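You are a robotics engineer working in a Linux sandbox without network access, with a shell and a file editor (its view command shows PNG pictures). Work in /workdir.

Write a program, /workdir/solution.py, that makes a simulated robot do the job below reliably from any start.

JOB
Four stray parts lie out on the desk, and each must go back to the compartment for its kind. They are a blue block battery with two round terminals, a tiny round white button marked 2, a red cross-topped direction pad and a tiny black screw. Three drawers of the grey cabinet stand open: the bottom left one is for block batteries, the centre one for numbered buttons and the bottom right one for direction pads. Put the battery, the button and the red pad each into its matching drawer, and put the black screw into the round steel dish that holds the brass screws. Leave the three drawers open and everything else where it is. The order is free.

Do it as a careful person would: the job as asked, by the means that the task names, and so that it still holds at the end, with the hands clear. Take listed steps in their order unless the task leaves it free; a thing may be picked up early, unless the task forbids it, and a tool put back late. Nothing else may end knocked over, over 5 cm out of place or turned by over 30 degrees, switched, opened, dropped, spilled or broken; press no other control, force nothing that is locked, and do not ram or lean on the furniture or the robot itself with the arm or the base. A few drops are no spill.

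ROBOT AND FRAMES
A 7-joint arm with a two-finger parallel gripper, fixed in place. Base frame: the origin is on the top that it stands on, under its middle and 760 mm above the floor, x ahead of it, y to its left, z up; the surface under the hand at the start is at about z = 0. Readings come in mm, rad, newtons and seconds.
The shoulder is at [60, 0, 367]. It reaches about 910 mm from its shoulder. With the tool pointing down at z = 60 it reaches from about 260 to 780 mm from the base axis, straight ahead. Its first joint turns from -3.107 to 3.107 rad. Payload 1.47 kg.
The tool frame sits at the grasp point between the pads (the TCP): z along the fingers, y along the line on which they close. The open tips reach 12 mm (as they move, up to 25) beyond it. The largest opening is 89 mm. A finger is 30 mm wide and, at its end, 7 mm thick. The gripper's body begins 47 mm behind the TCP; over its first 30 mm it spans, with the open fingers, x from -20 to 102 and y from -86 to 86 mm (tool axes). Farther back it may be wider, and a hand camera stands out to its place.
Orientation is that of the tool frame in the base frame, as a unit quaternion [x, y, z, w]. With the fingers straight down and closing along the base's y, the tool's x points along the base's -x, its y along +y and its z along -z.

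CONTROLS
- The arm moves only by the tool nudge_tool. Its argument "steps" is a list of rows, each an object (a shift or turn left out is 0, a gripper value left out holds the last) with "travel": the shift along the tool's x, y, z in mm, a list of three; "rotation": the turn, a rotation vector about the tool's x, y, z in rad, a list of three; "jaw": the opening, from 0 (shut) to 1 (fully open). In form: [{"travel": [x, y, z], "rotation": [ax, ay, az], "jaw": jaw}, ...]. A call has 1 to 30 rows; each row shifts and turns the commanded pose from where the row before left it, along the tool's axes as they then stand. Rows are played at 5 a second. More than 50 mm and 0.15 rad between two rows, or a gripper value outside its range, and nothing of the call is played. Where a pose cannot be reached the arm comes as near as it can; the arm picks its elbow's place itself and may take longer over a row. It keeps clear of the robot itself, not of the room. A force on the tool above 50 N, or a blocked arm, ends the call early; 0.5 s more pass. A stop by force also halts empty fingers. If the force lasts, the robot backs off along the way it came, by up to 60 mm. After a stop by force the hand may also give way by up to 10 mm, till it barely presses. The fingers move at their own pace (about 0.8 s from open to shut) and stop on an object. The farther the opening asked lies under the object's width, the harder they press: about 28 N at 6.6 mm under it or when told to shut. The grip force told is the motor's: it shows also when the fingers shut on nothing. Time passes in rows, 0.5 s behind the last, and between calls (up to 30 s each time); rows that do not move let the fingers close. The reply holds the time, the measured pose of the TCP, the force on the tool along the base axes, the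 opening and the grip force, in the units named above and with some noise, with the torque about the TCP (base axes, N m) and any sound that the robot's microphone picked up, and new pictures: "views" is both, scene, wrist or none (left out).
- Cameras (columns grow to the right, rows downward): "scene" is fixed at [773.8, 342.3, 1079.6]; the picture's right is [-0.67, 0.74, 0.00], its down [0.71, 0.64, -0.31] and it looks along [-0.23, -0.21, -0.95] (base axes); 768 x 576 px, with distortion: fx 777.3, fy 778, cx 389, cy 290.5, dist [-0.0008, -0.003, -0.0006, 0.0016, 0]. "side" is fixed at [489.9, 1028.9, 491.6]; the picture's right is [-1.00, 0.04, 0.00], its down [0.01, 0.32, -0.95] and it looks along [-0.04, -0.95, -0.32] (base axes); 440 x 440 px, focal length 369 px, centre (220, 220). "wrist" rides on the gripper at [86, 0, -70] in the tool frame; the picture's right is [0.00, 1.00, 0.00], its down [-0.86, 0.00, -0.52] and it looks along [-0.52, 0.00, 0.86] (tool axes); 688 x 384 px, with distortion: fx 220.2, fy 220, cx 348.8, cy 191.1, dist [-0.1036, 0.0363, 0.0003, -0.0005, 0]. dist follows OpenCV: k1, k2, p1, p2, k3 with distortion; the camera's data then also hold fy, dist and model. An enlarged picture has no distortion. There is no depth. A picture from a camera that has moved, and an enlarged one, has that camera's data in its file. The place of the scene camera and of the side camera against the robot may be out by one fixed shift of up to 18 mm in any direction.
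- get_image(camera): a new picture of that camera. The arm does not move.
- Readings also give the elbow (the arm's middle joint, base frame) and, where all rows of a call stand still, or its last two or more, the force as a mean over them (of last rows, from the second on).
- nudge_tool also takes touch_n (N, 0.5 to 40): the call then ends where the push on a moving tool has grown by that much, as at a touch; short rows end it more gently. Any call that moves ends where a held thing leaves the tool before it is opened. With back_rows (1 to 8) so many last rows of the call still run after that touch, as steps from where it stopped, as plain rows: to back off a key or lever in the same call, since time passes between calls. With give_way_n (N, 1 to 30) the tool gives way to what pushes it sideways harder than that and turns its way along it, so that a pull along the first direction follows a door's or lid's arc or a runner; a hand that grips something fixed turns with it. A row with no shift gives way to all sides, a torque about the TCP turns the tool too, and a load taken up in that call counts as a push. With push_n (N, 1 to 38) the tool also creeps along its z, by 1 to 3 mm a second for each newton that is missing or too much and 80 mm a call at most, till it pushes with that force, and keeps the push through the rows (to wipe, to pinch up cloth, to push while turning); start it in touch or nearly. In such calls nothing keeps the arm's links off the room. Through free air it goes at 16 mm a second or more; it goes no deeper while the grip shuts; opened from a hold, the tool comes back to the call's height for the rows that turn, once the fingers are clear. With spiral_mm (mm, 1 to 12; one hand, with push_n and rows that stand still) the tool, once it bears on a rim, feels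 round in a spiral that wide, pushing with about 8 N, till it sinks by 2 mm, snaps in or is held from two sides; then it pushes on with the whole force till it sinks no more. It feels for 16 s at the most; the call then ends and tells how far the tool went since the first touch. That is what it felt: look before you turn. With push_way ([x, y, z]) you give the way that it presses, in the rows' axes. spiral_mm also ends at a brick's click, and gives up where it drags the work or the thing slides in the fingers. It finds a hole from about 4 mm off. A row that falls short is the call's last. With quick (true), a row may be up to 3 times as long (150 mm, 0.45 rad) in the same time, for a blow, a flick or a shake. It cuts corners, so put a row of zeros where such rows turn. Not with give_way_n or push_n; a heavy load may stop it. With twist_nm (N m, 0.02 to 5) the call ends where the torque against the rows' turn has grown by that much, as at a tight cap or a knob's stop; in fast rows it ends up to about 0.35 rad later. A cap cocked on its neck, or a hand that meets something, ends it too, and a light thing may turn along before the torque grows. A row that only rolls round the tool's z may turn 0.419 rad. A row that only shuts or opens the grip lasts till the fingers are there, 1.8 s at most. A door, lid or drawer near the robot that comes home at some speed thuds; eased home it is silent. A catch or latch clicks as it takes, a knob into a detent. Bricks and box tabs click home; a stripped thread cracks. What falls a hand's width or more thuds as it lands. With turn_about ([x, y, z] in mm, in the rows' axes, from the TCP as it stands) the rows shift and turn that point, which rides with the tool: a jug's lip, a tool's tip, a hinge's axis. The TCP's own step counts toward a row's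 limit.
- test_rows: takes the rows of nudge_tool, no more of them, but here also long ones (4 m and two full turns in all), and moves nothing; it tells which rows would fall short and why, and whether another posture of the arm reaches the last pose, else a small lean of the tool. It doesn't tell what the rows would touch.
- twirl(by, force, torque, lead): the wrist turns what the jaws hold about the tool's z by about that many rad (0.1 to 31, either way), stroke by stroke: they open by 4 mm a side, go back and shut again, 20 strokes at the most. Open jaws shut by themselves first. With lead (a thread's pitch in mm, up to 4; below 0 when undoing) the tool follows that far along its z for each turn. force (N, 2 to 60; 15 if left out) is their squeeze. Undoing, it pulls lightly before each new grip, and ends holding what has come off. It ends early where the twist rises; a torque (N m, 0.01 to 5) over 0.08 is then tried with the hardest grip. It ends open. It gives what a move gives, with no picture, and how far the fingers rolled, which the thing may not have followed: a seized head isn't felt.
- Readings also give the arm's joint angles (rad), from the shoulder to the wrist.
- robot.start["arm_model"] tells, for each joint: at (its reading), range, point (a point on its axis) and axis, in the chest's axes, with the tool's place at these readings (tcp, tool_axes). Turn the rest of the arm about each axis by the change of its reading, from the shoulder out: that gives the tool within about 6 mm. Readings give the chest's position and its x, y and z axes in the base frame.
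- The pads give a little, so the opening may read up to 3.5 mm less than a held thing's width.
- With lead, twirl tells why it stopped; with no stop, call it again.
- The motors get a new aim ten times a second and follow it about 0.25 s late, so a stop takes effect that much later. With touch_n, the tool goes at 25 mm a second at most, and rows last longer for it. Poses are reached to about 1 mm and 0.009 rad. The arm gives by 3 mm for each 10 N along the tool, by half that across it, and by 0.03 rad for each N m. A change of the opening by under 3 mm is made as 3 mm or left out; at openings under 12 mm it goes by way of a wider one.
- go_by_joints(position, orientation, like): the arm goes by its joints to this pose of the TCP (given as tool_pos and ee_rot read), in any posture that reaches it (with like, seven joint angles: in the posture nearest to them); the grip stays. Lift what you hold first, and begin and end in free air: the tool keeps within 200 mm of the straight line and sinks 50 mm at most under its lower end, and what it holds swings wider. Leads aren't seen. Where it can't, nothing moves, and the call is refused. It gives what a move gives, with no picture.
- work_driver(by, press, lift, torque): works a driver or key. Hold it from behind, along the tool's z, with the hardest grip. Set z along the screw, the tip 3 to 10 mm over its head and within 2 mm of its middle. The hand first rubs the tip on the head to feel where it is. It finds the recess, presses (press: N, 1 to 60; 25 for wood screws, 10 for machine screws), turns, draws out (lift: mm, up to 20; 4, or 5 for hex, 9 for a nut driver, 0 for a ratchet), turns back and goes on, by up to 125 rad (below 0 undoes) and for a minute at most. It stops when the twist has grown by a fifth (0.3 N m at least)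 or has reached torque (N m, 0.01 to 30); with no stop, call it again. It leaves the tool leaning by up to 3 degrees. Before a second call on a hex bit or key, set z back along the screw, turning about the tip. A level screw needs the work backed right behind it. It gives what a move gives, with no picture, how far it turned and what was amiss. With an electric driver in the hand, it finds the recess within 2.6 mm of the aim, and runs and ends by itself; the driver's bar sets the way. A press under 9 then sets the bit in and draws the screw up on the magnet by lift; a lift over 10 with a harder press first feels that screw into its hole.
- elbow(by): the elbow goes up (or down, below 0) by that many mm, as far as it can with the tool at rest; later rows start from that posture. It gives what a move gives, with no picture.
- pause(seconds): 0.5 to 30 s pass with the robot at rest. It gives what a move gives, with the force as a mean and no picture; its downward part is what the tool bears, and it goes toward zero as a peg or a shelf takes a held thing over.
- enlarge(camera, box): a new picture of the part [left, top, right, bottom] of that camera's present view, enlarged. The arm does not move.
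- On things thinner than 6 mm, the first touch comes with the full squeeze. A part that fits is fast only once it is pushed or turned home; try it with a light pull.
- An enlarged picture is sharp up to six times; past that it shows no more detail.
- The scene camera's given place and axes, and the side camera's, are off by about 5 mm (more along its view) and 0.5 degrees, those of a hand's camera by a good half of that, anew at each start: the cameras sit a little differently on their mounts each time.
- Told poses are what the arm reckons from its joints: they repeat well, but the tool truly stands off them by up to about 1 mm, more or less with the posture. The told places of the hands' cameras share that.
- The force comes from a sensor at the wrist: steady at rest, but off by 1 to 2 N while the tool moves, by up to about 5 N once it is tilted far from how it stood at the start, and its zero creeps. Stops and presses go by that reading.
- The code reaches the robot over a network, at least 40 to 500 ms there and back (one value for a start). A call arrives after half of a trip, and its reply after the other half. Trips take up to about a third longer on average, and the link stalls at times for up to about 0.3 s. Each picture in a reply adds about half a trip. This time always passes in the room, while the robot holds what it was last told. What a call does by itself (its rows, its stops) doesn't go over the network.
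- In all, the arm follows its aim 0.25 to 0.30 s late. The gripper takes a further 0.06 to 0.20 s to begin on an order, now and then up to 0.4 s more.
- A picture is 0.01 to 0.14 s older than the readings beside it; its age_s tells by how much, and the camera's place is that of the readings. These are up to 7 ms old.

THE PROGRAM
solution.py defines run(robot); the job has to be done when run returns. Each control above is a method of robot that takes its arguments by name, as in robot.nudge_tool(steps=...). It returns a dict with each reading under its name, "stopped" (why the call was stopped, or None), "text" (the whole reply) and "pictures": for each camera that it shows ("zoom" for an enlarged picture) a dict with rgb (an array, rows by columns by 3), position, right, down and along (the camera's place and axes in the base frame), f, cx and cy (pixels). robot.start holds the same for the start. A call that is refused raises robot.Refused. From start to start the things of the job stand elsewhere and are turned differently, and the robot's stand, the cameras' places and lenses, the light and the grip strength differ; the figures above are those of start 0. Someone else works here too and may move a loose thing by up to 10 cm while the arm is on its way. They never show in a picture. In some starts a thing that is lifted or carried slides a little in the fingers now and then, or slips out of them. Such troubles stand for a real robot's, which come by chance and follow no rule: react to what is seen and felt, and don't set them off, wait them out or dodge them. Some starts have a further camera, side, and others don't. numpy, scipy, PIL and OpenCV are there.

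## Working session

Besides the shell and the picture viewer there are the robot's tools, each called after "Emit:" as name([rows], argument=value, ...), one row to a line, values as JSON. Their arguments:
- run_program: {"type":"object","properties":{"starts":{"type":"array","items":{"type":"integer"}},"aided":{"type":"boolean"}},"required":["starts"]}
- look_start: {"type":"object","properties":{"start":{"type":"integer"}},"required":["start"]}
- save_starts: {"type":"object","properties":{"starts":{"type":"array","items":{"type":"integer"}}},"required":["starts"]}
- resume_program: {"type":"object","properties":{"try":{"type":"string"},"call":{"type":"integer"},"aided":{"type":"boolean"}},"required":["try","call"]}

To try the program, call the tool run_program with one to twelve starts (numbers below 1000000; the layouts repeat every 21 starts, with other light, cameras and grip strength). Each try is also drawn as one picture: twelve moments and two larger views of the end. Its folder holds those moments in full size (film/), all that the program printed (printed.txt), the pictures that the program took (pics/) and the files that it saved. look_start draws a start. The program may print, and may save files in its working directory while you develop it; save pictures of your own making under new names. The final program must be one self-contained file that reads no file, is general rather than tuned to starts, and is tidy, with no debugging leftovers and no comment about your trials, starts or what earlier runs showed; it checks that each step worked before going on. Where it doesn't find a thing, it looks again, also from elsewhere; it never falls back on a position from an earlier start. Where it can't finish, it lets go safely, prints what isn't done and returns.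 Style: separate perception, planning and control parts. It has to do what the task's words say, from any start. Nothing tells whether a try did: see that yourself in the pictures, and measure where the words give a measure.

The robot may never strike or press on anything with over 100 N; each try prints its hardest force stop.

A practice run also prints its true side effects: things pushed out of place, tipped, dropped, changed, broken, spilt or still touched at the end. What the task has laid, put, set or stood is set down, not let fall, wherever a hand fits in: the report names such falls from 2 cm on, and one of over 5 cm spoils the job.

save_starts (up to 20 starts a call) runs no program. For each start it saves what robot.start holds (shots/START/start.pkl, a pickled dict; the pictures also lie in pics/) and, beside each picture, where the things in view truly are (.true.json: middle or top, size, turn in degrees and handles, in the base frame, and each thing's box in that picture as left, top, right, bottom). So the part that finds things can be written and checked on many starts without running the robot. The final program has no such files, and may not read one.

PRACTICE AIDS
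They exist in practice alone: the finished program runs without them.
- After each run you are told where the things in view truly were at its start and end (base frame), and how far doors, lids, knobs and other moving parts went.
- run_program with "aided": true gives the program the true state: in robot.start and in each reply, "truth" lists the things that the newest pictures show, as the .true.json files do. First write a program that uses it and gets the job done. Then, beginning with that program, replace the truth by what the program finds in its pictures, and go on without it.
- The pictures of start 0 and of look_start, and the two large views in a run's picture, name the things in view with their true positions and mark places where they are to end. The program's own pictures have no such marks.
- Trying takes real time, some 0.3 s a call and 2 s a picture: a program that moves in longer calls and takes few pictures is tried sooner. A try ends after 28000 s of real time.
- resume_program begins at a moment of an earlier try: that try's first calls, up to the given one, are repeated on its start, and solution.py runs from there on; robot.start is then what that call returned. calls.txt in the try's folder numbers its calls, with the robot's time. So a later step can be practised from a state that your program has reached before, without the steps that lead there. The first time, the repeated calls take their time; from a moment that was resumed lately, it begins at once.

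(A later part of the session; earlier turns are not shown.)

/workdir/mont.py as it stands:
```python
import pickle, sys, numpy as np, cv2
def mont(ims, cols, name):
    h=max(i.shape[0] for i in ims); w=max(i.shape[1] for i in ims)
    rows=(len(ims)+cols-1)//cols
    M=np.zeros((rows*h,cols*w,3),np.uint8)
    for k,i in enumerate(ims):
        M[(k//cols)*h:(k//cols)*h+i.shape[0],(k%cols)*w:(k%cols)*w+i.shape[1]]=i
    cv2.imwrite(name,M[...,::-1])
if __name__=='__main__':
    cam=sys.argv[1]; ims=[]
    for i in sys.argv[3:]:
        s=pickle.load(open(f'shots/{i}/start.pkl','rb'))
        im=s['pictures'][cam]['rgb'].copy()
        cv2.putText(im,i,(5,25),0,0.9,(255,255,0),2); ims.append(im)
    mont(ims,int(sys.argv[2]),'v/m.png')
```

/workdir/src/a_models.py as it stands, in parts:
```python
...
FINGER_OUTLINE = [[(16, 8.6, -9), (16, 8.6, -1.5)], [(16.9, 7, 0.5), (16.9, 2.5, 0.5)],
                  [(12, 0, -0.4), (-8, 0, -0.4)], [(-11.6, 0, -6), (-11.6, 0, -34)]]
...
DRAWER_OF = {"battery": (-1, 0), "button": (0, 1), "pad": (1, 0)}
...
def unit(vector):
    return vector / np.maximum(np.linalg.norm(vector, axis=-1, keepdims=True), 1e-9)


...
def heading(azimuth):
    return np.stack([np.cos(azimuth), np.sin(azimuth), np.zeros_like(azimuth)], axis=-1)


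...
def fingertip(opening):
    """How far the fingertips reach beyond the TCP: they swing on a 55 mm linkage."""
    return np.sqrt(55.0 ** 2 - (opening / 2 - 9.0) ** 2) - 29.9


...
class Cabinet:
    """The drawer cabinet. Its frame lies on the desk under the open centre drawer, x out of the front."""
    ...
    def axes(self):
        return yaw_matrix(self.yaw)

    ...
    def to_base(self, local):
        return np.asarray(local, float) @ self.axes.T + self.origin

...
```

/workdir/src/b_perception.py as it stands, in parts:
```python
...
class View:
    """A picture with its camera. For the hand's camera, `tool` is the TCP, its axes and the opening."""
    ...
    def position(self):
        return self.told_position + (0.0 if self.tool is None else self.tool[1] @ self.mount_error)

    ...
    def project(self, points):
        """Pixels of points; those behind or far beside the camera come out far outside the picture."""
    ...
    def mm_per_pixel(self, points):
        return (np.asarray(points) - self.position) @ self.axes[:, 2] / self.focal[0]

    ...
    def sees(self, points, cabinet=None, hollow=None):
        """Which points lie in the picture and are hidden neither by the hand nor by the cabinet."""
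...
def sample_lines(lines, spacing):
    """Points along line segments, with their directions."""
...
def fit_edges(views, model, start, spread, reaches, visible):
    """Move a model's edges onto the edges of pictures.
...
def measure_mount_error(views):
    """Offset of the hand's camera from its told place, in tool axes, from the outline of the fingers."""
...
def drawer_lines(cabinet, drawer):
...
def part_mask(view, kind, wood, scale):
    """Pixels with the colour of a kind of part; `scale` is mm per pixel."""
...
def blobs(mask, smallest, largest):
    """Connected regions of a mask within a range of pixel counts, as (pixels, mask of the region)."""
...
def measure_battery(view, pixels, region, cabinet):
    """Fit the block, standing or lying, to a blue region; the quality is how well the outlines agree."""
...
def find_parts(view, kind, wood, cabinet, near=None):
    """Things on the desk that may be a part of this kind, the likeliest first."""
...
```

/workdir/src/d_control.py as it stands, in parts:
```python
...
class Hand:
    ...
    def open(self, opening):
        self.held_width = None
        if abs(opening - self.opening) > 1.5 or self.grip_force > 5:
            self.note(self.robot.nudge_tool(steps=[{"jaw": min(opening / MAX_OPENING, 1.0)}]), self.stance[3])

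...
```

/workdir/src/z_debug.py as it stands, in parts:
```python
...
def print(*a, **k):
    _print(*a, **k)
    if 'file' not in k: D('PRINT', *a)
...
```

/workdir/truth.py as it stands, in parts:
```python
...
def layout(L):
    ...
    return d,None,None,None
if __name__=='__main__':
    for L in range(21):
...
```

```bash
cd /workdir; wc -l src/*; head -75 runs/008_start2/log.txt | cut -c1-250
```

```text
  243 src/a_models.py
  519 src/b_perception.py
  346 src/c_planning.py
  132 src/d_control.py
  368 src/e_job.py
   64 src/z_debug.py
 1672 total
   guess_cabinet [Cab([728. 104.] 135.00), 6.8087583] 0.4s
    #1 nudge 5  [356.4 -87.8 378.7] w 88.7 F [-0.1  0.3 -0.2] q [-0.7 -0.6  0.3  2.4  0.2  1.3  2.7]  
    #2 go_by 0  [440.9  54.2 310. ] w 88.7 F [-0.6 -0.1  0.7] q [ 0.3 -0.6 -0.2  2.8  0.3  0.4  2.4]  
LOOK 0 find_cabinet f 205 eye [347.  -4. 325.] [211.   0. -32.]
   guess_cabinet [Cab([700. 110.] 135.00), 4.4805264] 0.5s
LOOK 1 find_cabinet f 361 eye [347.  -4. 325.] [211.   0. -32.]
   guess_cabinet [Cab([704. 112.] 136.00), 4.9921656] 0.1s
   fit_cabinet [Cab([712.  116.5] 134.84), 0.81] 0.0s
LOOK 2 find_cabinet f 205 eye [347.  -4. 325.] [211.   0. -32.]
   measure_wood [0.1 0.2] 0.0s
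    #7 nudge 29  [442.8 -87.7 289.2] w 88.7 F [ 0.6 -0.3  0.2] q [ 0.9  0.8  0.1  1.  -0.3  1.5  2.2]  
LOOK 3 look_over f 415 eye [384. -69. 383.] [297.  -0.  18.]
LOOK 4 look_at_fingers f 517 eye [384. -69. 383.] [297.  -0.  18.]
   measure_mount_error [[4.4 1.1 1.3], 1.00] 0.2s
   find_parts [Part(button [379.7 226.8] yaw 97 h 10 q 1.00), Part(button [515.4 598. ] yaw 14 h 10 q 1.00), Part(button [426.6 469.4] yaw 78 h 10 q 0.53), Part(button [302.2 435.7] yaw 84 h 10 q 0.46)] 0.1s
   find_parts [Part(screw [325.3 167.2] yaw 65 h 4 q 0.93), Part(screw [659.6 489.7] yaw 166 h 4 q 0.18)] 0.1s
   guess_dishes [[0.66, [361.  442.7  24. ]]] 0.3s
    #11 nudge 10  [238.7 -83.4 289.8] w 88.7 F [0.4 0.3 0.1] q [ 0.6  0.7  0.   1.2 -0.3  1.3  1.9]  
LOOK 5 look_over f 417 eye [176. -63. 384.] [298.  -0.  18.]
   find_parts [Part(button [379.7 227.6] yaw 120 h 10 q 1.00), Part(button [864.4 264.7] yaw 148 h 10 q 0.51)] 0.0s
   find_parts [Part(pad [466.8 177.8] yaw 87 h 8 q 1.00)] 0.0s
   find_parts [Part(screw [516.4 259.8] yaw 22 h 4 q 0.80), Part(screw [482.2 266.3] yaw 60 h 4 q 0.63), Part(screw [813.5 312.2] yaw 147 h 4 q 0.57), Part(screw [465.1 167.3] yaw 174 h 4 q 0.40)] 0.1s
    #14 nudge 12  [229.7 161.9 291.5] w 88.7 F [0.1 0.2 0.3] q [ 0.5 -0.2  0.   2.3 -0.4  1.   1.8]  
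LOOK 6 look_over f 445 eye [164. 176. 384.] [303.  -0.  17.]
   find_parts [Part(pad [467.6 177.4] yaw 98 h 8 q 1.00)] 0.0s
   find_parts [Part(screw [394.7 -26.8] yaw 180 h 4 q 1.00), Part(screw [388.1 229.7] yaw 100 h 4 q 1.00), Part(screw [528.7 275.2] yaw 64 h 4 q 0.62), Part(screw [502.4 287.5] yaw 42 h 4 q 0.40)] 0.1s
   guess_dishes [[0.90, [324.3 123.9  24. ]], [0.35, [474.3  28.9  24. ]]] 0.3s
    #17 nudge 11  [227.5 402.2 291.9] w 88.7 F [ 0.2 -0.1  0.2] q [ 0.4 -1.2 -0.1  3.  -0.4  1.3  1.4]  
LOOK 7 look_over f 458 eye [158. 415. 382.] [307.   1.  15.]
   find_parts [Part(pad [466.8 175.9] yaw 53 h 8 q 1.00)] 0.0s
   find_parts [Part(screw [394.4 -27.3] yaw 4 h 4 q 1.00), Part(screw [363.  109.8] yaw 65 h 4 q 1.00), Part(screw [354.7  97.4] yaw 38 h 4 q 0.96), Part(screw [359.3 103.8] yaw 106 h 4 q 0.74)] 0.2s
   guess_dishes [[0.36, [466.1  19.3  24. ]], [0.35, [321.1 121.8  24. ]], [0.34, [ 371.1 -185.7   24. ]]] 0.3s
    #20 nudge 8  [355.1 310.3 300.7] w 88.7 F [0.  0.  0.1] q [ 0.7 -0.8  0.2  2.8 -0.1  1.2  1.8]  
    #21 nudge 8  [497.3 380.9 310.5] w 88.7 F [ 0.   0.2 -0.1] q [ 0.9 -0.9  0.5  2.7  0.2  1.4  2.1]  
    #22 nudge 4  [447.5 381.  309.4] w 88.7 F [ 0.2 -0.1 -0.1] q [ 0.9 -1.1  0.4  2.8  0.1  1.5  2. ]  
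    #23 nudge 3  [447.7 380.3 309.5] w 88.7 F [-0.1 -0.3 -0.4] q [ 0.9 -1.1  0.4  2.8  0.1  1.5  2. ]  
LOOK 8 look_over f 492 eye [376. 389. 399.] [309.  -0.  14.]
   find_parts [Part(screw [342.1 109.8] yaw 144 h 4 q 0.99), Part(screw [354.2 172.1] yaw 22 h 4 q 0.90), Part(screw [295.4 152.9] yaw 45 h 4 q 0.44), Part(screw [288.1 141. ] yaw 33 h 4 q 0.41)] 0.1s
   guess_dishes [[0.50, [321.4 120.3  24. ]], [0.34, [201.4 -37.2  24. ]]] 0.3s
    #26 nudge 11  [451.3 165.8 291.5] w 88.7 F [ 0.2  0.1 -0.2] q [ 0.5 -0.2  0.6  2.3 -0.2  1.1  2.1]  
LOOK 9 look_over f 478 eye [382. 174. 383.] [309.  -0.  16.]
   find_parts [Part(button [381.5 228. ] yaw 154 h 10 q 1.00), Part(button [344.1 388.7] yaw 173 h 10 q 0.22)] 0.0s
   find_parts [Part(screw [388.4 231.5] yaw 115 h 4 q 1.00), Part(screw [323.7 130.6] yaw 9 h 4 q 0.79), Part(screw [320.6 108.5] yaw 156 h 4 q 0.60), Part(screw [542.3 272.4] yaw 73 h 4 q 0.19)] 0.1s
   guess_dishes [[0.82, [323.9 122.8  24. ]], [0.68, [348.9 435.3  24. ]]] 0.3s
    #29 nudge 25  [322.6  80.6 219.3] w 88.7 F [ 0.3  0.  -0.3] q [ 0.4  0.2  0.2  2.1 -0.1  0.9 -0. ]  
    #30 nudge 25  [194.   -5.2 147.4] w 88.7 F [-0.3 -0.3  0.6] q [ 0.4  0.6  0.2  1.8 -0.7  0.8 -1.3]  
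    #31 nudge 3  [194.3  -5.5 147.7] w 88.7 F [ 0.2 -0.5  0.4] q [ 0.4  0.6  0.2  1.8 -0.8  0.8 -1.2]  
LOOK 10 look_at_front f 466 eye [304.  -5. 174.] [495.   0. -24.]
   fit_cabinet [Cab([708.9 120.6] 134.76), 0.52] 0.0s
   find_parts [Part(screw [534.6 -60.1] yaw 175 h 4 q 0.53)] 0.1s
   guess_dishes [[0.35, [746.6 169.5  24. ]], [0.34, [659.1  89.5  24. ]], [0.34, [734.1 239.5  24. ]]] 0.3s
    #34 nudge 24  [171.5 -62.3 166.1] w 88.7 F [ 0.2 -0.1 -0.3] q [ 0.4  0.9  0.1  1.2 -0.1  1.2 -0.2]  
    #35 nudge 24  [ 154.8 -122.6  187.3] w 88.7 F [ 0.  -0.2  0.2] q [ 0.7  0.9 -0.3  1.1  0.1  1.1  1.3]  
    #36 nudge 4  [ 104.  -121.5  186.3] w 88.7 F [0.  0.  0.4] q [ 0.6  1.  -0.3  0.9  0.1  1.1  1.3]  
    #37 nudge 3  [ 105.7 -123.   186.9] w 88.7 F [-0.2  0.2  0.2] q [ 0.6  1.  -0.2  1.   0.1  1.1  1.3]  
    #38 nudge 3  [ 104.5 -121.9  186.5] w 88.7 F [-0.2  0.2 -0.1] q [ 0.6  1.  -0.2  0.9  0.1  1.1  1.3]  
LOOK 11 examine_drawer f 428 eye [  24. -111.  268.] [310.   2.   8.]
   fit_cabinet [Cab([706.1 117.3] 134.65), 0.56] 0.0s
    #41 nudge 16  [456.2 -60.7 235.3] w 88.7 F [-0.3 -0.3  0.4] q [ 1.3  0.6 -0.3  1.5 -0.2  1.1  1.8]  
    #42 nudge 3  [455.2 -59.6 236.3] w 88.7 F [-0.2 -0.1  0.5] q [ 1.2  0.6 -0.3  1.5 -0.2  1.1  1.8]  
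    #43 nudge 3  [456.3 -59.8 236.2] w 88.7 F [-0.4 -0.4  0.2] q [ 1.2  0.6 -0.3  1.5 -0.2  1.1  1.8]  
LOOK 12 look_over f 429 eye [392. -63. 332.] [319.  -0.  19.]
   find_parts [Part(button [517.2 598. ] yaw 14 h 10 q 1.00), Part(button [380.9 226.7] yaw 106 h 10 q 0.99), Part(button [544.5 573.1] yaw 148 h 10 q 0.73), Part(button [347.8 392.1] yaw 2 h 10 q 0.47)] 0.0s
   find_parts [Part(screw [647.5 482.5] yaw 178 h 4 q 0.63)] 0.1s
   guess_dishes [[0.66, [379.1 464.5  24. ]]] 0.3s
    #46 nudge 11  [235.8 -61.9 239.6] w 88.7 F [-0.3  0.1  0.3] q [ 1.   0.6 -0.4  1.6 -0.1  0.9  1.4]  
LOOK 13 look_over f 414 eye [170. -68. 333.] [322.   0.  18.]
   find_parts [Part(pad [468.6 178.9] yaw 93 h 8 q 1.00)] 0.0s
   find_parts [Part(screw [458.   77.6] yaw 148 h 4 q 0.90), Part(screw [516.1 259.8] yaw 32 h 4 q 0.75), Part(screw [467.5 168.3] yaw 0 h 4 q 0.61)] 0.1s
    #49 nudge 12  [224.1 180.8 237.6] w 88.7 F [-0.4  0.3  0.3] q [ 1.  -0.2 -0.5  2.6 -0.6  0.7  1.6]  
    #50 nudge 3  [223.9 181.1 238.4] w 88.7 F [-0.7  0.3  0.5] q [ 1.  -0.2 -0.5  2.6 -0.6  0.7  1.6]  
    #51 nudge 3  [225.2 180.5 237.5] w 88.7 F [0.1 0.2 0.3] q [ 1.  -0.2 -0.5  2.6 -0.6  0.8  1.6]  
    #52 nudge 3  [224.  180.8 238.4] w 88.7 F [-0.7 -0.1  0.4] q [ 1.  -0.2 -0.5  2.6 -0.6  0.7  1.6]  
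LOOK 14 look_over f 416 eye [158. 175. 332.] [321.   0.  18.]
   find_parts [Part(pad [468.9 177.9] yaw 104 h 8 q 1.00)] 0.0s
```

```bash
cd /workdir; cat > lib.py <<'EOF'
import pickle,glob,sys,time,numpy as np,cv2
for f in('a_models','b_perception','c_planning','d_control','e_job'): exec(open(f'/workdir/src/{f}.py').read())
from mont import mont
import truth
np.set_printoptions(suppress=True,precision=2,linewidth=220)
def rundir(n): return glob.glob('/workdir/runs/%03d_*'%int(n))[0]
def start_of(n): return int(rundir(n).split('start')[1].split('_')[0])
def load(n):
    L=pickle.load(open(rundir(n)+'/L.pkl','rb'))
    for e in L['log']:
        v=View.__new__(View);v.__dict__.update(e['view']);e['v']=v
    L['start']=start_of(n)
    d,o,u,_=truth.layout(L['start']%21);L['truth']=d;L['tcab']=Cabinet(np.r_[o,0],np.arctan2(u[1],u[0]))
    return L
def label(im,t):
    im=np.ascontiguousarray(im).copy();cv2.putText(im,str(t),(5,22),0,0.7,(255,255,0),2);return im
if __name__=='__main__':
    L=load(sys.argv[1]);ids=[int(a) for a in sys.argv[2:]]
    mont([label(L['log'][i]['v'].rgb,f"{i} {L['log'][i]['tag']}") for i in ids],2 if len(ids)<9 else 3,'v/m.png')
EOF
python3 lib.py 8 1 3 4 5 6 10 11 9; grep -n "LOOK\|PRINT\|test_rows\|plan_tr" runs/008_start2/log.txt | sed -n '15,75p' | cut -c1-200
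```

```text
74:LOOK 14 look_over f 416 eye [158. 175. 332.] [321.   0.  18.]
80:LOOK 15 look_over f 346 eye [166. 412. 338.] [288.  -0.  24.]
86:LOOK 16 inspect f 383 eye [-39. 292. 204.] [301.   3.  14.]
88:PRINT battery: no way was found to carry it
92:LOOK 17 examine_drawer f 433 eye [  17. -113.  269.] [316.   1.   7.]
98:LOOK 18 inspect f 400 eye [-38. 299. 198.] [290.   1.  11.]
100:PRINT battery: no way was found to carry it
103:LOOK 19 examine_drawer f 435 eye [  31. -113.  269.] [313.   0.  10.]
111:LOOK 20 inspect f 373 eye [-39. 298. 197.] [298.   1.  13.]
113:PRINT battery: no way was found to carry it
117:LOOK 21 examine_drawer f 384 eye [  23. -109.  262.] [299.   8.  11.]
122:LOOK 22 inspect f 415 eye [-37. 305. 201.] [290.  -1.   9.]
124:PRINT battery: no way was found to carry it
129:LOOK 23 examine_drawer f 421 eye [  29. -109.  271.] [311.   0.  10.]
134:LOOK 24 inspect f 399 eye [-39. 299. 206.] [307.  -2.   9.]
136:PRINT battery: no way was found to carry it
139:LOOK 25 examine_drawer f 409 eye [ 25.   3. 340.] [307.   0.   9.]
142:LOOK 26 inspect f 779 eye [ 472. -205.  206.] [368.   1.  -2.]
144:   plan_transfer [Rel(w 10 gtilt 20 gcost 67 at [ 36.   1. 105.] [-177.   -1.   23.] fall 10 sink 3 cost 74), Route([[531, -132, 141], [519, -132, 196], [519, -132, 196], [519, -132, 196], [473, -
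150:LOOK 27 still_there f 1046 eye [ 489. -247.  188.] [428.  -0.  20.]
157:LOOK 28 inspect f 700 eye [ 462. -229.  215.] [413.  -2.  -6.]
159:   plan_transfer [Rel(w 10 gtilt 20 gcost 44 at [ 35.  13. 103.] [-3.  2.  3.] fall 8 sink 3 cost 52), Route([[448, -133, 155], [448, -133, 155], [448, -133, 155], [448, -133, 155], [469, -162, 16
162:LOOK 29 still_there f 968 eye [ 477. -251.  188.] [411.  -0.  20.]
170:PRINT button: the fingers closed to 0.0 mm instead of 10 mm
175:LOOK 30 examine_drawer f 361 eye [ 25.  -2. 337.] [372.  -1.  12.]
178:LOOK 31 inspect f 766 eye [ 473. -216.  208.] [370.   2.  -3.]
180:   plan_transfer [Rel(w 10 gtilt 20 gcost 48 at [ 34.   4. 102.] [-178.   -0.   25.] fall 8 sink 5 cost 54), Route([[530, -140, 145], [528, -141, 180], [528, -141, 180], [528, -141, 180], [477, -1
185:LOOK 32 still_there f 979 eye [ 481. -249.  188.] [416.   0.  20.]
193:PRINT button: the fingers closed to 0.0 mm instead of 10 mm
198:LOOK 33 examine_drawer f 373 eye [ 25.  -1. 339.] [372.  -0.  11.]
202:LOOK 34 inspect f 762 eye [ 472. -215.  207.] [369.   2.  -3.]
204:   plan_transfer [Rel(w 10 gtilt 20 gcost 48 at [ 37.   3. 103.] [-179.   -1.   23.] fall 9 sink 7 cost 54), Route([[531, -141, 143], [529, -142, 178], [529, -142, 178], [529, -142, 178], [477, -1
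211:LOOK 35 still_there f 976 eye [ 479. -249.  188.] [415.  -0.  20.]
219:PRINT button: the fingers closed to 0.0 mm instead of 10 mm
223:LOOK 36 examine_drawer f 350 eye [ 26.  -1. 340.] [373.  -0.  15.]
226:LOOK 37 inspect f 712 eye [ 468. -213.  210.] [377.  -2.  -2.]
228:   plan_transfer [Rel(w 10 gtilt 20 gcost 50 at [ 38.   1. 103.] [ 1. -3.  6.] fall 8 sink 2 cost 58), Route([[511, -131, 143], [512, -132, 178], [512, -132, 178], [512, -132, 178], [468, -200, 14
234:LOOK 38 still_there f 962 eye [ 472. -251.  188.] [404.  -0.  20.]
242:PRINT button: the fingers closed to 0.0 mm instead of 10 mm
247:LOOK 39 examine_drawer f 363 eye [ 25.  -4. 339.] [371.   0.  12.]
250:LOOK 40 inspect f 747 eye [ 471. -217.  207.] [369.   2.  -3.]
252:   plan_transfer [Rel(w 10 gtilt -20 gcost 53 at [ 38.   8. 101.] [ -3.   1. -20.] fall 6 sink 4 cost 58), Route([[529, -143, 143], [527, -144, 178], [527, -144, 178], [527, -144, 178], [485, -83,
259:LOOK 41 still_there f 1186 eye [511. -85. 126.] [568.  -0. -20.]
265:LOOK 42 inspect f 769 eye [ 477. -221.  217.] [440.  -1.  -4.]
267:   plan_transfer [Rel(w 10 gtilt 20 gcost 44 at [ 34.   4. 102.] [-178.   -0.   25.] fall 8 sink 5 cost 50), Route([[424, -143, 155], [424, -143, 155], [424, -143, 155], [424, -143, 155], [472, -2
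270:LOOK 43 still_there f 962 eye [ 480. -250.  188.] [409.  -0.  20.]
278:PRINT button: the fingers closed to 0.0 mm instead of 10 mm
283:LOOK 44 examine_drawer f 400 eye [ 26. 112. 262.] [385.  -0.   9.]
289:LOOK 45 inspect f 539 eye [207. 123. 195.] [385.  -0.   2.]
291:   plan_transfer [Rel(w 25 gtilt 0 gcost 0 at [ 24. 119.  37.] [-36.  -6.  -3.] fall 19 sink 7 cost 14), Route([[240, 205, 124], [240, 205, 124], [240, 205, 124], [240, 205, 124], [213, 122, 103],
295:LOOK 46 still_there f 774 eye [170.  42. 161.] [378.   0.   0.]
317:LOOK 47 has_arrived f 399 eye [ 27. 111. 262.] [385.  -0.   9.]
319:PRINT pad: put away
321:LOOK 48 examine_dish f 434 eye [272. 260. 232.] [439.  -0.   7.]
324:LOOK 49 inspect f 624 eye [121. 322. 193.] [485.   0.   0.]
326:   plan_transfer [Rel(w 4 gtilt 0 gcost 1 at [279. 262.  24.] [-9. -0.  0.] fall 7 sink 3 cost 6), Route([[34, 339, 124], [34, 339, 124], [34, 339, 124], [34, 339, 124], [124, 318, 102], [124, 318
330:LOOK 50 still_there f 1298 eye [ 65. 249. 158.] [366.   0.   0.]
335:LOOK 51 inspect f 843 eye [110. 311. 188.] [361.  -1.   2.]
337:   plan_transfer [Rel(w 4 gtilt 0 gcost 0 at [279. 262.  24.] [-9. -0.  0.] fall 7 sink 3 cost 5), Route([[174, 374, 117], [174, 374, 117], [174, 374, 117], [174, 374, 117], [118, 318, 102], [118,
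340:LOOK 52 still_there f 1298 eye [ 62. 245. 159.] [369.  -0.   0.]
349:LOOK 53 dish_in_place f 319 eye [367. 247. 138.] [486.  -0.   0.]
```

View /workdir/v/m.png

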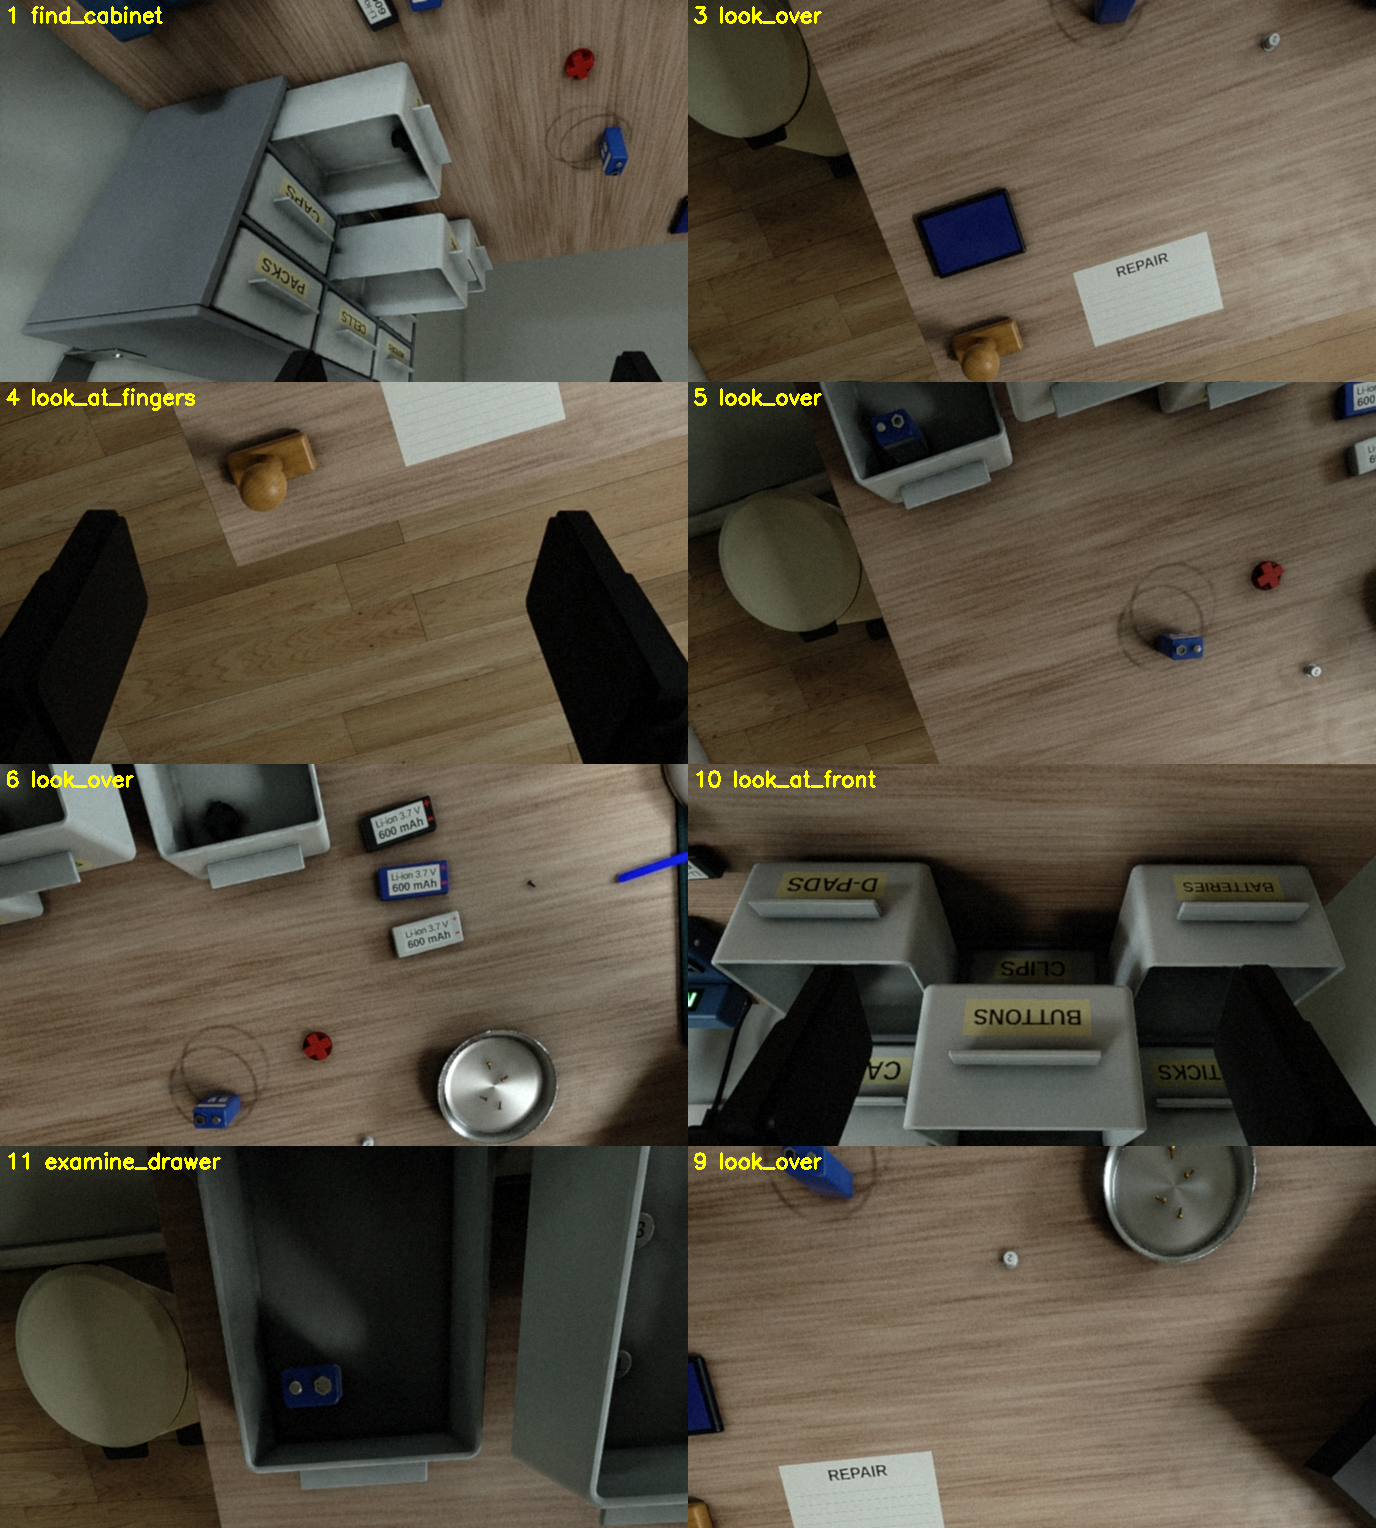

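```bash
cd /workdir; cat > t5.py <<'EOF'
exec(open('lib.py').read().split("if __name__")[0])
L=load(8);wood=L['wood'];cab=L['tcab']
T={'pad':np.array([466,185,4.]),'button':np.array([380,235,5.]),'screw':None}
obs=[]
for i,e in enumerate(L['log'][:47]):
    v=e['v'];v.mount_error=np.zeros(3)
    for k in('pad','button'):
        for p in find_parts(v,k,wood,cab,T[k]) if v.sees(T[k]) else []:
            if np.linalg.norm(p.centre-T[k])<15: obs.append((v,v.project(p.centre),T[k]));print(i,k,p.centre-T[k],(p.centre-T[k])@v.tool[1],v.position[2])
def res(x):
    out=[]
    for v,q,P in obs:
        w=View.__new__(View);w.__dict__.update(v.__dict__);w.mount_error=x[:3];w.axes=Rotation.from_rotvec(v.tool[1]@x[3:]/1000).as_matrix()@v.axes
        out+=list((w.project(P)-q)*w.mm_per_pixel(P))
    return np.r_[out,x[:3]/6,x[3:]/10]
f=least_squares(res,np.zeros(6));print(f.x,np.abs(f.fun[:-6]).max())
print(measure_mount_error([L['log'][4]['v']]))
v=L['log'][5]['v']
for px,rg in blobs(part_mask(v,'battery',wood,.9),50,1e5): print(len(px),px.mean(0),measure_battery(v,px,rg,cab))
EOF
python3 t5.py
```

```text
0 pad [-0.67 -2.9   0.  ] [ 1.77 -2.14 -1.08] 324.9
0 button [-0.33 -2.13  0.  ] [ 1.18 -1.65 -0.72] 324.9
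1 pad [-0.74 -2.44  0.  ] [ 1.61 -1.71 -0.99] 325.0
2 pad [-0.72 -2.9   0.  ] [ 1.8  -2.12 -1.1 ] 325.0
2 button [-0.37 -2.15  0.  ] [ 1.22 -1.66 -0.74] 325.0
3 button [-1.37 -3.54  0.  ] [2.39 2.84 0.8 ] 382.7
5 pad [-0.36 -2.55  0.  ] [1.97 1.53 0.64] 383.8
5 button [-1.37 -2.64 -0.  ] [1.59 2.46 0.52] 383.8
6 pad [-0.03 -3.15  0.  ] [2.49 1.76 0.8 ] 384.4
7 pad [-0.98 -4.66  0.  ] [3.04 3.57 0.79] 382.5
9 button [-0.45 -2.71  0.  ] [1.74 2.06 0.5 ] 382.8
12 button [-1.8  -4.28  0.  ] [1.35 4.42 0.5 ] 331.4
13 pad [-0.3  -2.35  0.  ] [1.16 2.03 0.37] 333.3
14 pad [ 0.01 -3.37  0.  ] [2.   2.64 0.65] 331.8
44 pad [ 0.68 -3.7   0.  ] [-0.95  3.64 -0.13] 262.2
45 pad [-1.1  -2.96  0.  ] [-2.24  2.22 -0.06] 196.6
46 pad [ 1.23 -2.9   0.  ] [ 0.25  3.14 -0.02] 162.1
[ 2.16 -1.03 -1.11  0.34 -8.3   4.72] 3.5222960592581174
(array([4.44, 1.14, 1.32]), np.float64(1.0))
475 [663.07  19.73] Part(kind='battery', centre=array([486.58,  24.34,   8.75]), yaw=np.float64(2.2382106682300886), size=(45.0, 26.0, 17.5), quality=0.0)
1023 [206.65  46.87] Part(kind='battery', centre=array([788.27, 237.08,  22.5 ]), yaw=np.float64(0.6407129807473787), size=(26.0, 17.5, 45.0), quality=1.0)
569 [494.5  265.12] Part(kind='battery', centre=array([506.19, 272.38,  22.5 ]), yaw=np.float64(0.2925817567825026), size=(26.0, 17.5, 45.0), quality=0.0)
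```

```bash
cd /workdir; cat > t6.py <<'EOF'
exec(open('lib.py').read().split("if __name__")[0])
L=load(8);wood=L['wood'];cab=L['tcab']
ims=[]
def draw(v,P,col=(0,255,0)):
    for q in v.project(P): cv2.circle(im,(int(q[0]*8),int(q[1]*8)),8,col,-1,shift=3)
a=np.linspace(0,6.28,30)
for i in(46,45,10,11,44,25):
    v=L['log'][i]['v'];v.mount_error=np.zeros(3);im=np.clip((v.rgb/255.)**.7*255,0,255).astype(np.uint8).copy()
    for z in(0,): draw(v,np.array([466,185,z])+12.5*heading(a))
    pts,_=sample_lines(sum((drawer_lines(cab,d) for d in DRAWER_OF.values()),[]),5.);P=cab.to_base(pts);draw(v,P[v.sees(P,cab)])
    ims.append(label(im,i))
mont(ims,2,'v/m.png')
EOF
python3 t6.py
```

```text
(no output)
```

View /workdir/v/m.png

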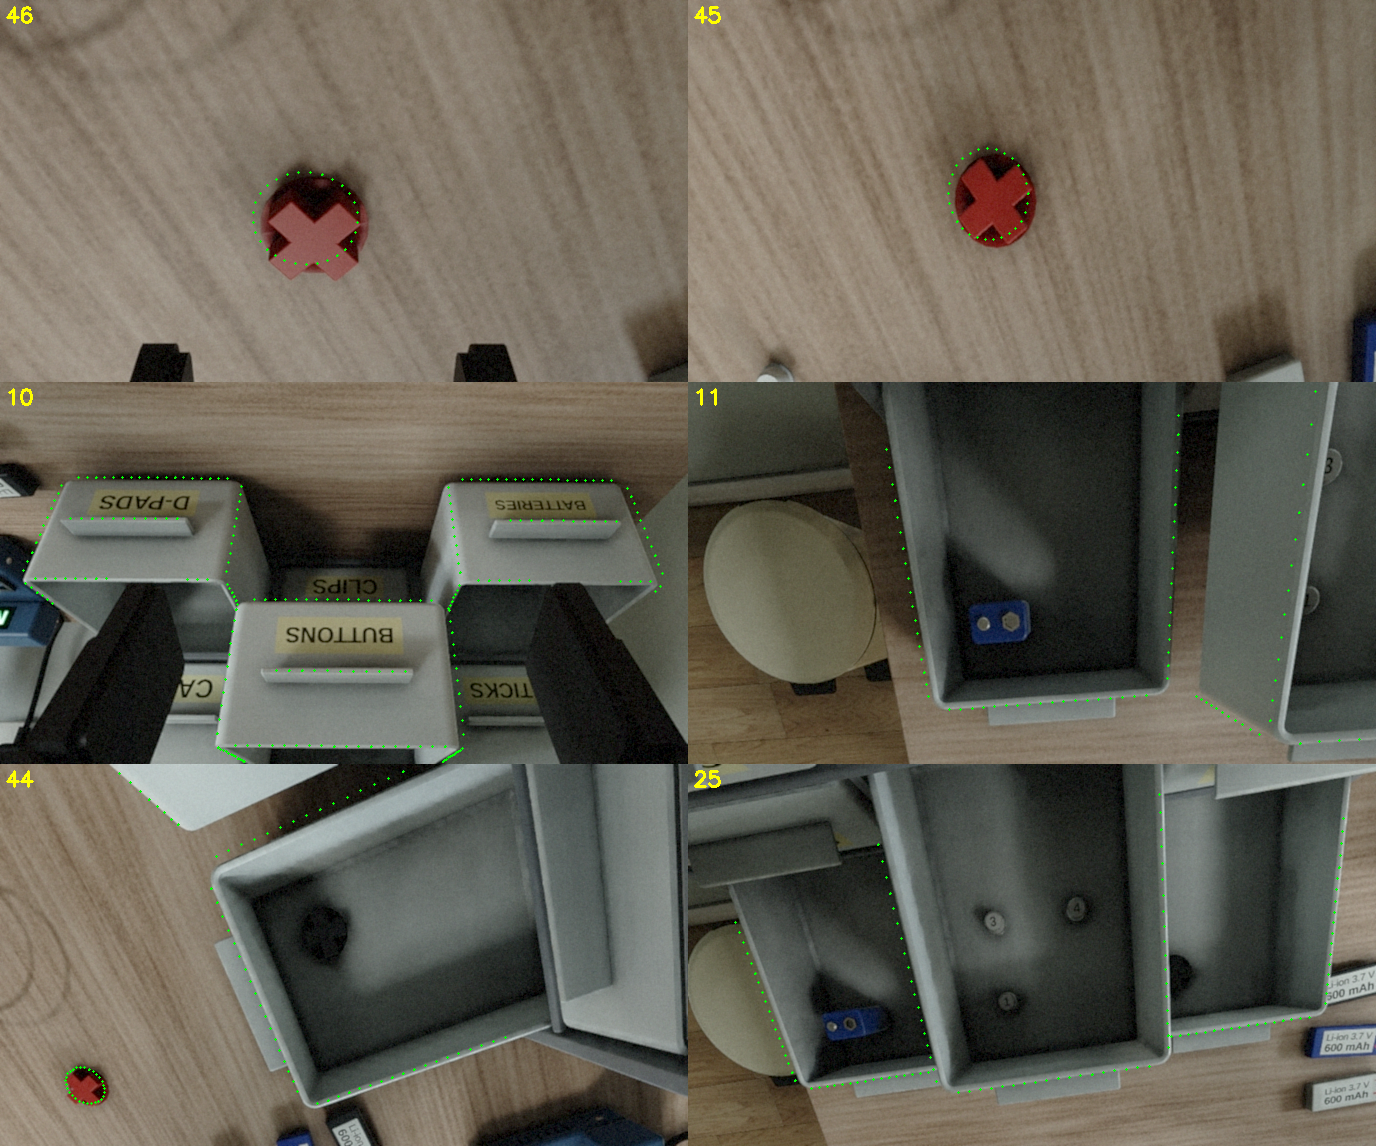

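```bash
cd /workdir; cat > t7.py <<'EOF'
exec(open('lib.py').read().split("if __name__")[0])
L=load(8);cab=L['tcab']
def as_told(view,P,m):
    A=view.tool[1];R=Rotation.from_rotvec(A@m[3:6]/1000).as_matrix()
    return (P-view.told_position-A@m[:3])@R+view.told_position
def bundle(views,dims=False):
    for v in views: v.mount_error=np.zeros(3)
    def model(view,x):
        global DRAWER_HALF,DRAWER_RIM,DRAWER_BOTTOM
        DRAWER_HALF,DRAWER_RIM,DRAWER_BOTTOM=54+x[9],74+x[10],8+x[11]
        L_=np.array(sum((drawer_lines(cab,d) for d in DRAWER_OF.values()),[]),float)
        P=np.linspace(L_[:,0],L_[:,1],14,axis=1).reshape(-1,3);Dd=np.repeat(unit(L_[:,1]-L_[:,0]),14,0)
        c=Cabinet(np.r_[x[6:8],0],x[8]);return as_told(view,c.to_base(P),x),Dd@c.axes.T
    def vis(view,P,x):
        c=Cabinet(np.r_[x[6:8],0],x[8]);return view.sees(model(view,np.r_[np.zeros(6),x[6:]])[0],c)
    e=3 if dims else 1e-3
    x,sh=fit_edges(views,model,np.r_[np.zeros(6),cab.origin[:2],cab.yaw,0,0,0],np.array([3,3,3,6,6,6,10,10,.06,e,e,e]),(6,4,2.5,2,1.5),vis)
    x[6:8]-=cab.origin[:2];x[8]=np.degrees(x[8]-cab.yaw);return x,sh
V=lambda *ids:[L['log'][i]['v'] for i in ids]
for ids in((1,10,11,25,44,5,6),(1,10,11),(1,10,11,25,44),(1,10,5,6)):
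    for d in(0,1): print(ids,*bundle(V(*ids),d))
v=L['log'][4]['v'];print(v.tool[2],(v.told_position-v.tool[0])@v.tool[1])
ims=[]
for m in([0,0,0],[4.4,1.1,1.3]):
    v.mount_error=np.array(m,float);im=np.clip((v.rgb/255.)**.45*255,0,255).astype(np.uint8).copy();tcp,A,w=v.tool
    P,_=sample_lines([[(x,s*(w/2+y),fingertip(w)+z) for x,y,z in l] for l in FINGER_OUTLINE for s in(-1,1)],1.5)
    for q in v.project(P@A.T+tcp): cv2.circle(im,(int(q[0]*8),int(q[1]*8)),8,(0,255,0),-1,shift=3)
    ims.append(im)
mont(ims,2,'v/m.png')
EOF
python3 t7.py
```

```text
(1, 10, 11, 25, 44, 5, 6) [ 1.51  2.31 -0.9   9.65 -2.19  3.09  0.34 -2.99 -0.69 -0.    0.    0.  ] 0.6459977452085682
(1, 10, 11, 25, 44, 5, 6) [ 2.56  0.16 -2.37  2.42 -6.57 -0.54 -0.76 -1.77 -0.07 -0.43  2.91  2.43] 0.7719101123595505
(1, 10, 11) [ 3.12  4.69 -0.61  8.92 -5.43 23.29 -2.05 -4.11 -1.51 -0.    0.   -0.  ] 0.677734375
(1, 10, 11) [ 1.5   2.56 -1.54  6.05 -6.96  9.98 -0.79 -2.99 -0.76 -0.85  3.02  2.44] 0.7305389221556886
(1, 10, 11, 25, 44) [ 1.2   3.   -1.84 12.21 -0.38  3.63  0.29 -3.02 -0.73 -0.    0.    0.  ] 0.661608497723824
(1, 10, 11, 25, 44) [ 1.45  2.16 -1.99  6.7  -7.39  6.8  -0.07 -3.4  -0.47 -0.51  3.53  2.46] 0.7601246105919003
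(1, 10, 5, 6) [ 3.66  0.61  0.43  5.16 -8.06 -0.65 -0.22 -2.07 -0.1  -0.    0.   -0.  ] 0.6821480406386067
(1, 10, 5, 6) [ 3.17 -0.55 -2.11  0.74 -8.62 -0.84 -1.17 -1.88 -0.1  -0.49  3.04  2.48] 0.7274074074074074
88.7 [ 85.75  -1.3  -70.34]
```

View /workdir/v/m.png

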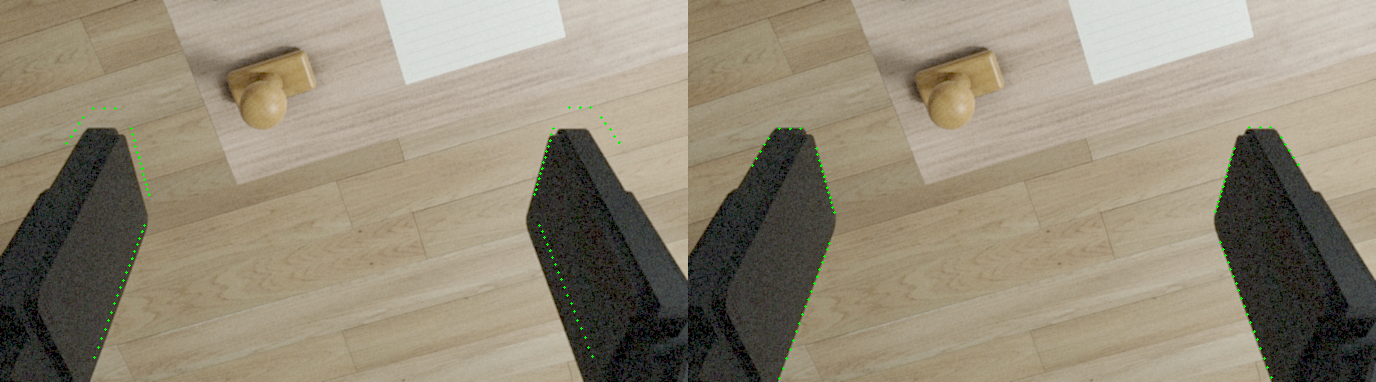

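```bash
cd /workdir; python3 lib.py 8 16 26 49 53; grep -n "2.5 \[" runs/008_start2/log.txt | cut -c1-150 | tail -12
```

```text
238:    #194 nudge 8 2.5 [ 477.8 -212.4   31.4] w 23.9 F [-1.   0.3  0.4] q [ 0.8  1.3  0.2  1.  -0.4  0.5  0.4]  
274:    #226 nudge 8 2.5 [ 477.  -212.3   30.2] w 23.9 F [-0.9  0.1  0.4] q [ 0.8  1.3  0.3  1.  -0.5  0.6  0.3]  
299:    #248 nudge 7 2.5 [210.4 119.7  25.5] w 40.3 F [-0.2  0.2  0. ] q [ 0.1  0.6  0.2  2.3 -0.5  0.3  0.4]  
308:    #257 nudge 8 2.5 [ 25.2 119.5  50.7] w 22.0 F [-0.1 -0.2  0.3] q [-0.3  0.8  0.4  2.  -0.8  0.5 -1.1]  
344:    #288 nudge 9 2.5 [117.  316.6  25.2] w 13.6 F [-0.1  0.1  0.7] q [-0.1  0.4  0.   2.7 -0.2  0.1 -0. ] stopped in row 8: the force on the tool 
357:    #300 nudge 11 2.5 [116.8 316.3  24.9] w 3.7 F [0.5 0.3 0.6] q [-0.1  0.4  0.   2.7 -0.2  0.  -0.1] stopped in row 11: the force on the tool ch
377:    #317 nudge 11 2.5 [115.1 317.4  24.9] w 13.6 F [ 0.2 -0.3  0.8] q [-0.1  0.4  0.   2.7 -0.2  0.1 -0.2] stopped in row 10: the force on the too
407:    #342 nudge 11 2.5 [106.4 323.1  25.1] w 13.6 F [0.3 0.2 0.6] q [-0.1  0.4  0.   2.7 -0.1  0.  -0.3] stopped in row 10: the force on the tool c
421:    #355 nudge 11 2.5 [106.5 323.6  24.5] w 3.7 F [0.  0.1 0.8] q [-0.2  0.4  0.   2.6 -0.1  0.1 -0.3] stopped in row 11: the force on the tool ch
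442:    #373 nudge 10 2.5 [106.  326.4  25.1] w 14.9 F [-0.3  0.1  0.4] q [-0.2  0.4  0.   2.7 -0.2  0.1 -0.3] stopped in row 8: the force on the tool
465:    #393 nudge 10 2.5 [ 97.3 332.2  25.1] w 14.3 F [0.4 0.5 0. ] q [-0.2  0.4  0.   2.6 -0.2  0.1 -0.2] stopped in row 9: the force on the tool ch
475:    #402 nudge 3 2.5 [278.3 261.8  44.1] w 3.7 F [ 0.4  0.  -0.1] q [-0.   0.3  0.3  2.8 -1.   0.1 -1. ]  
```

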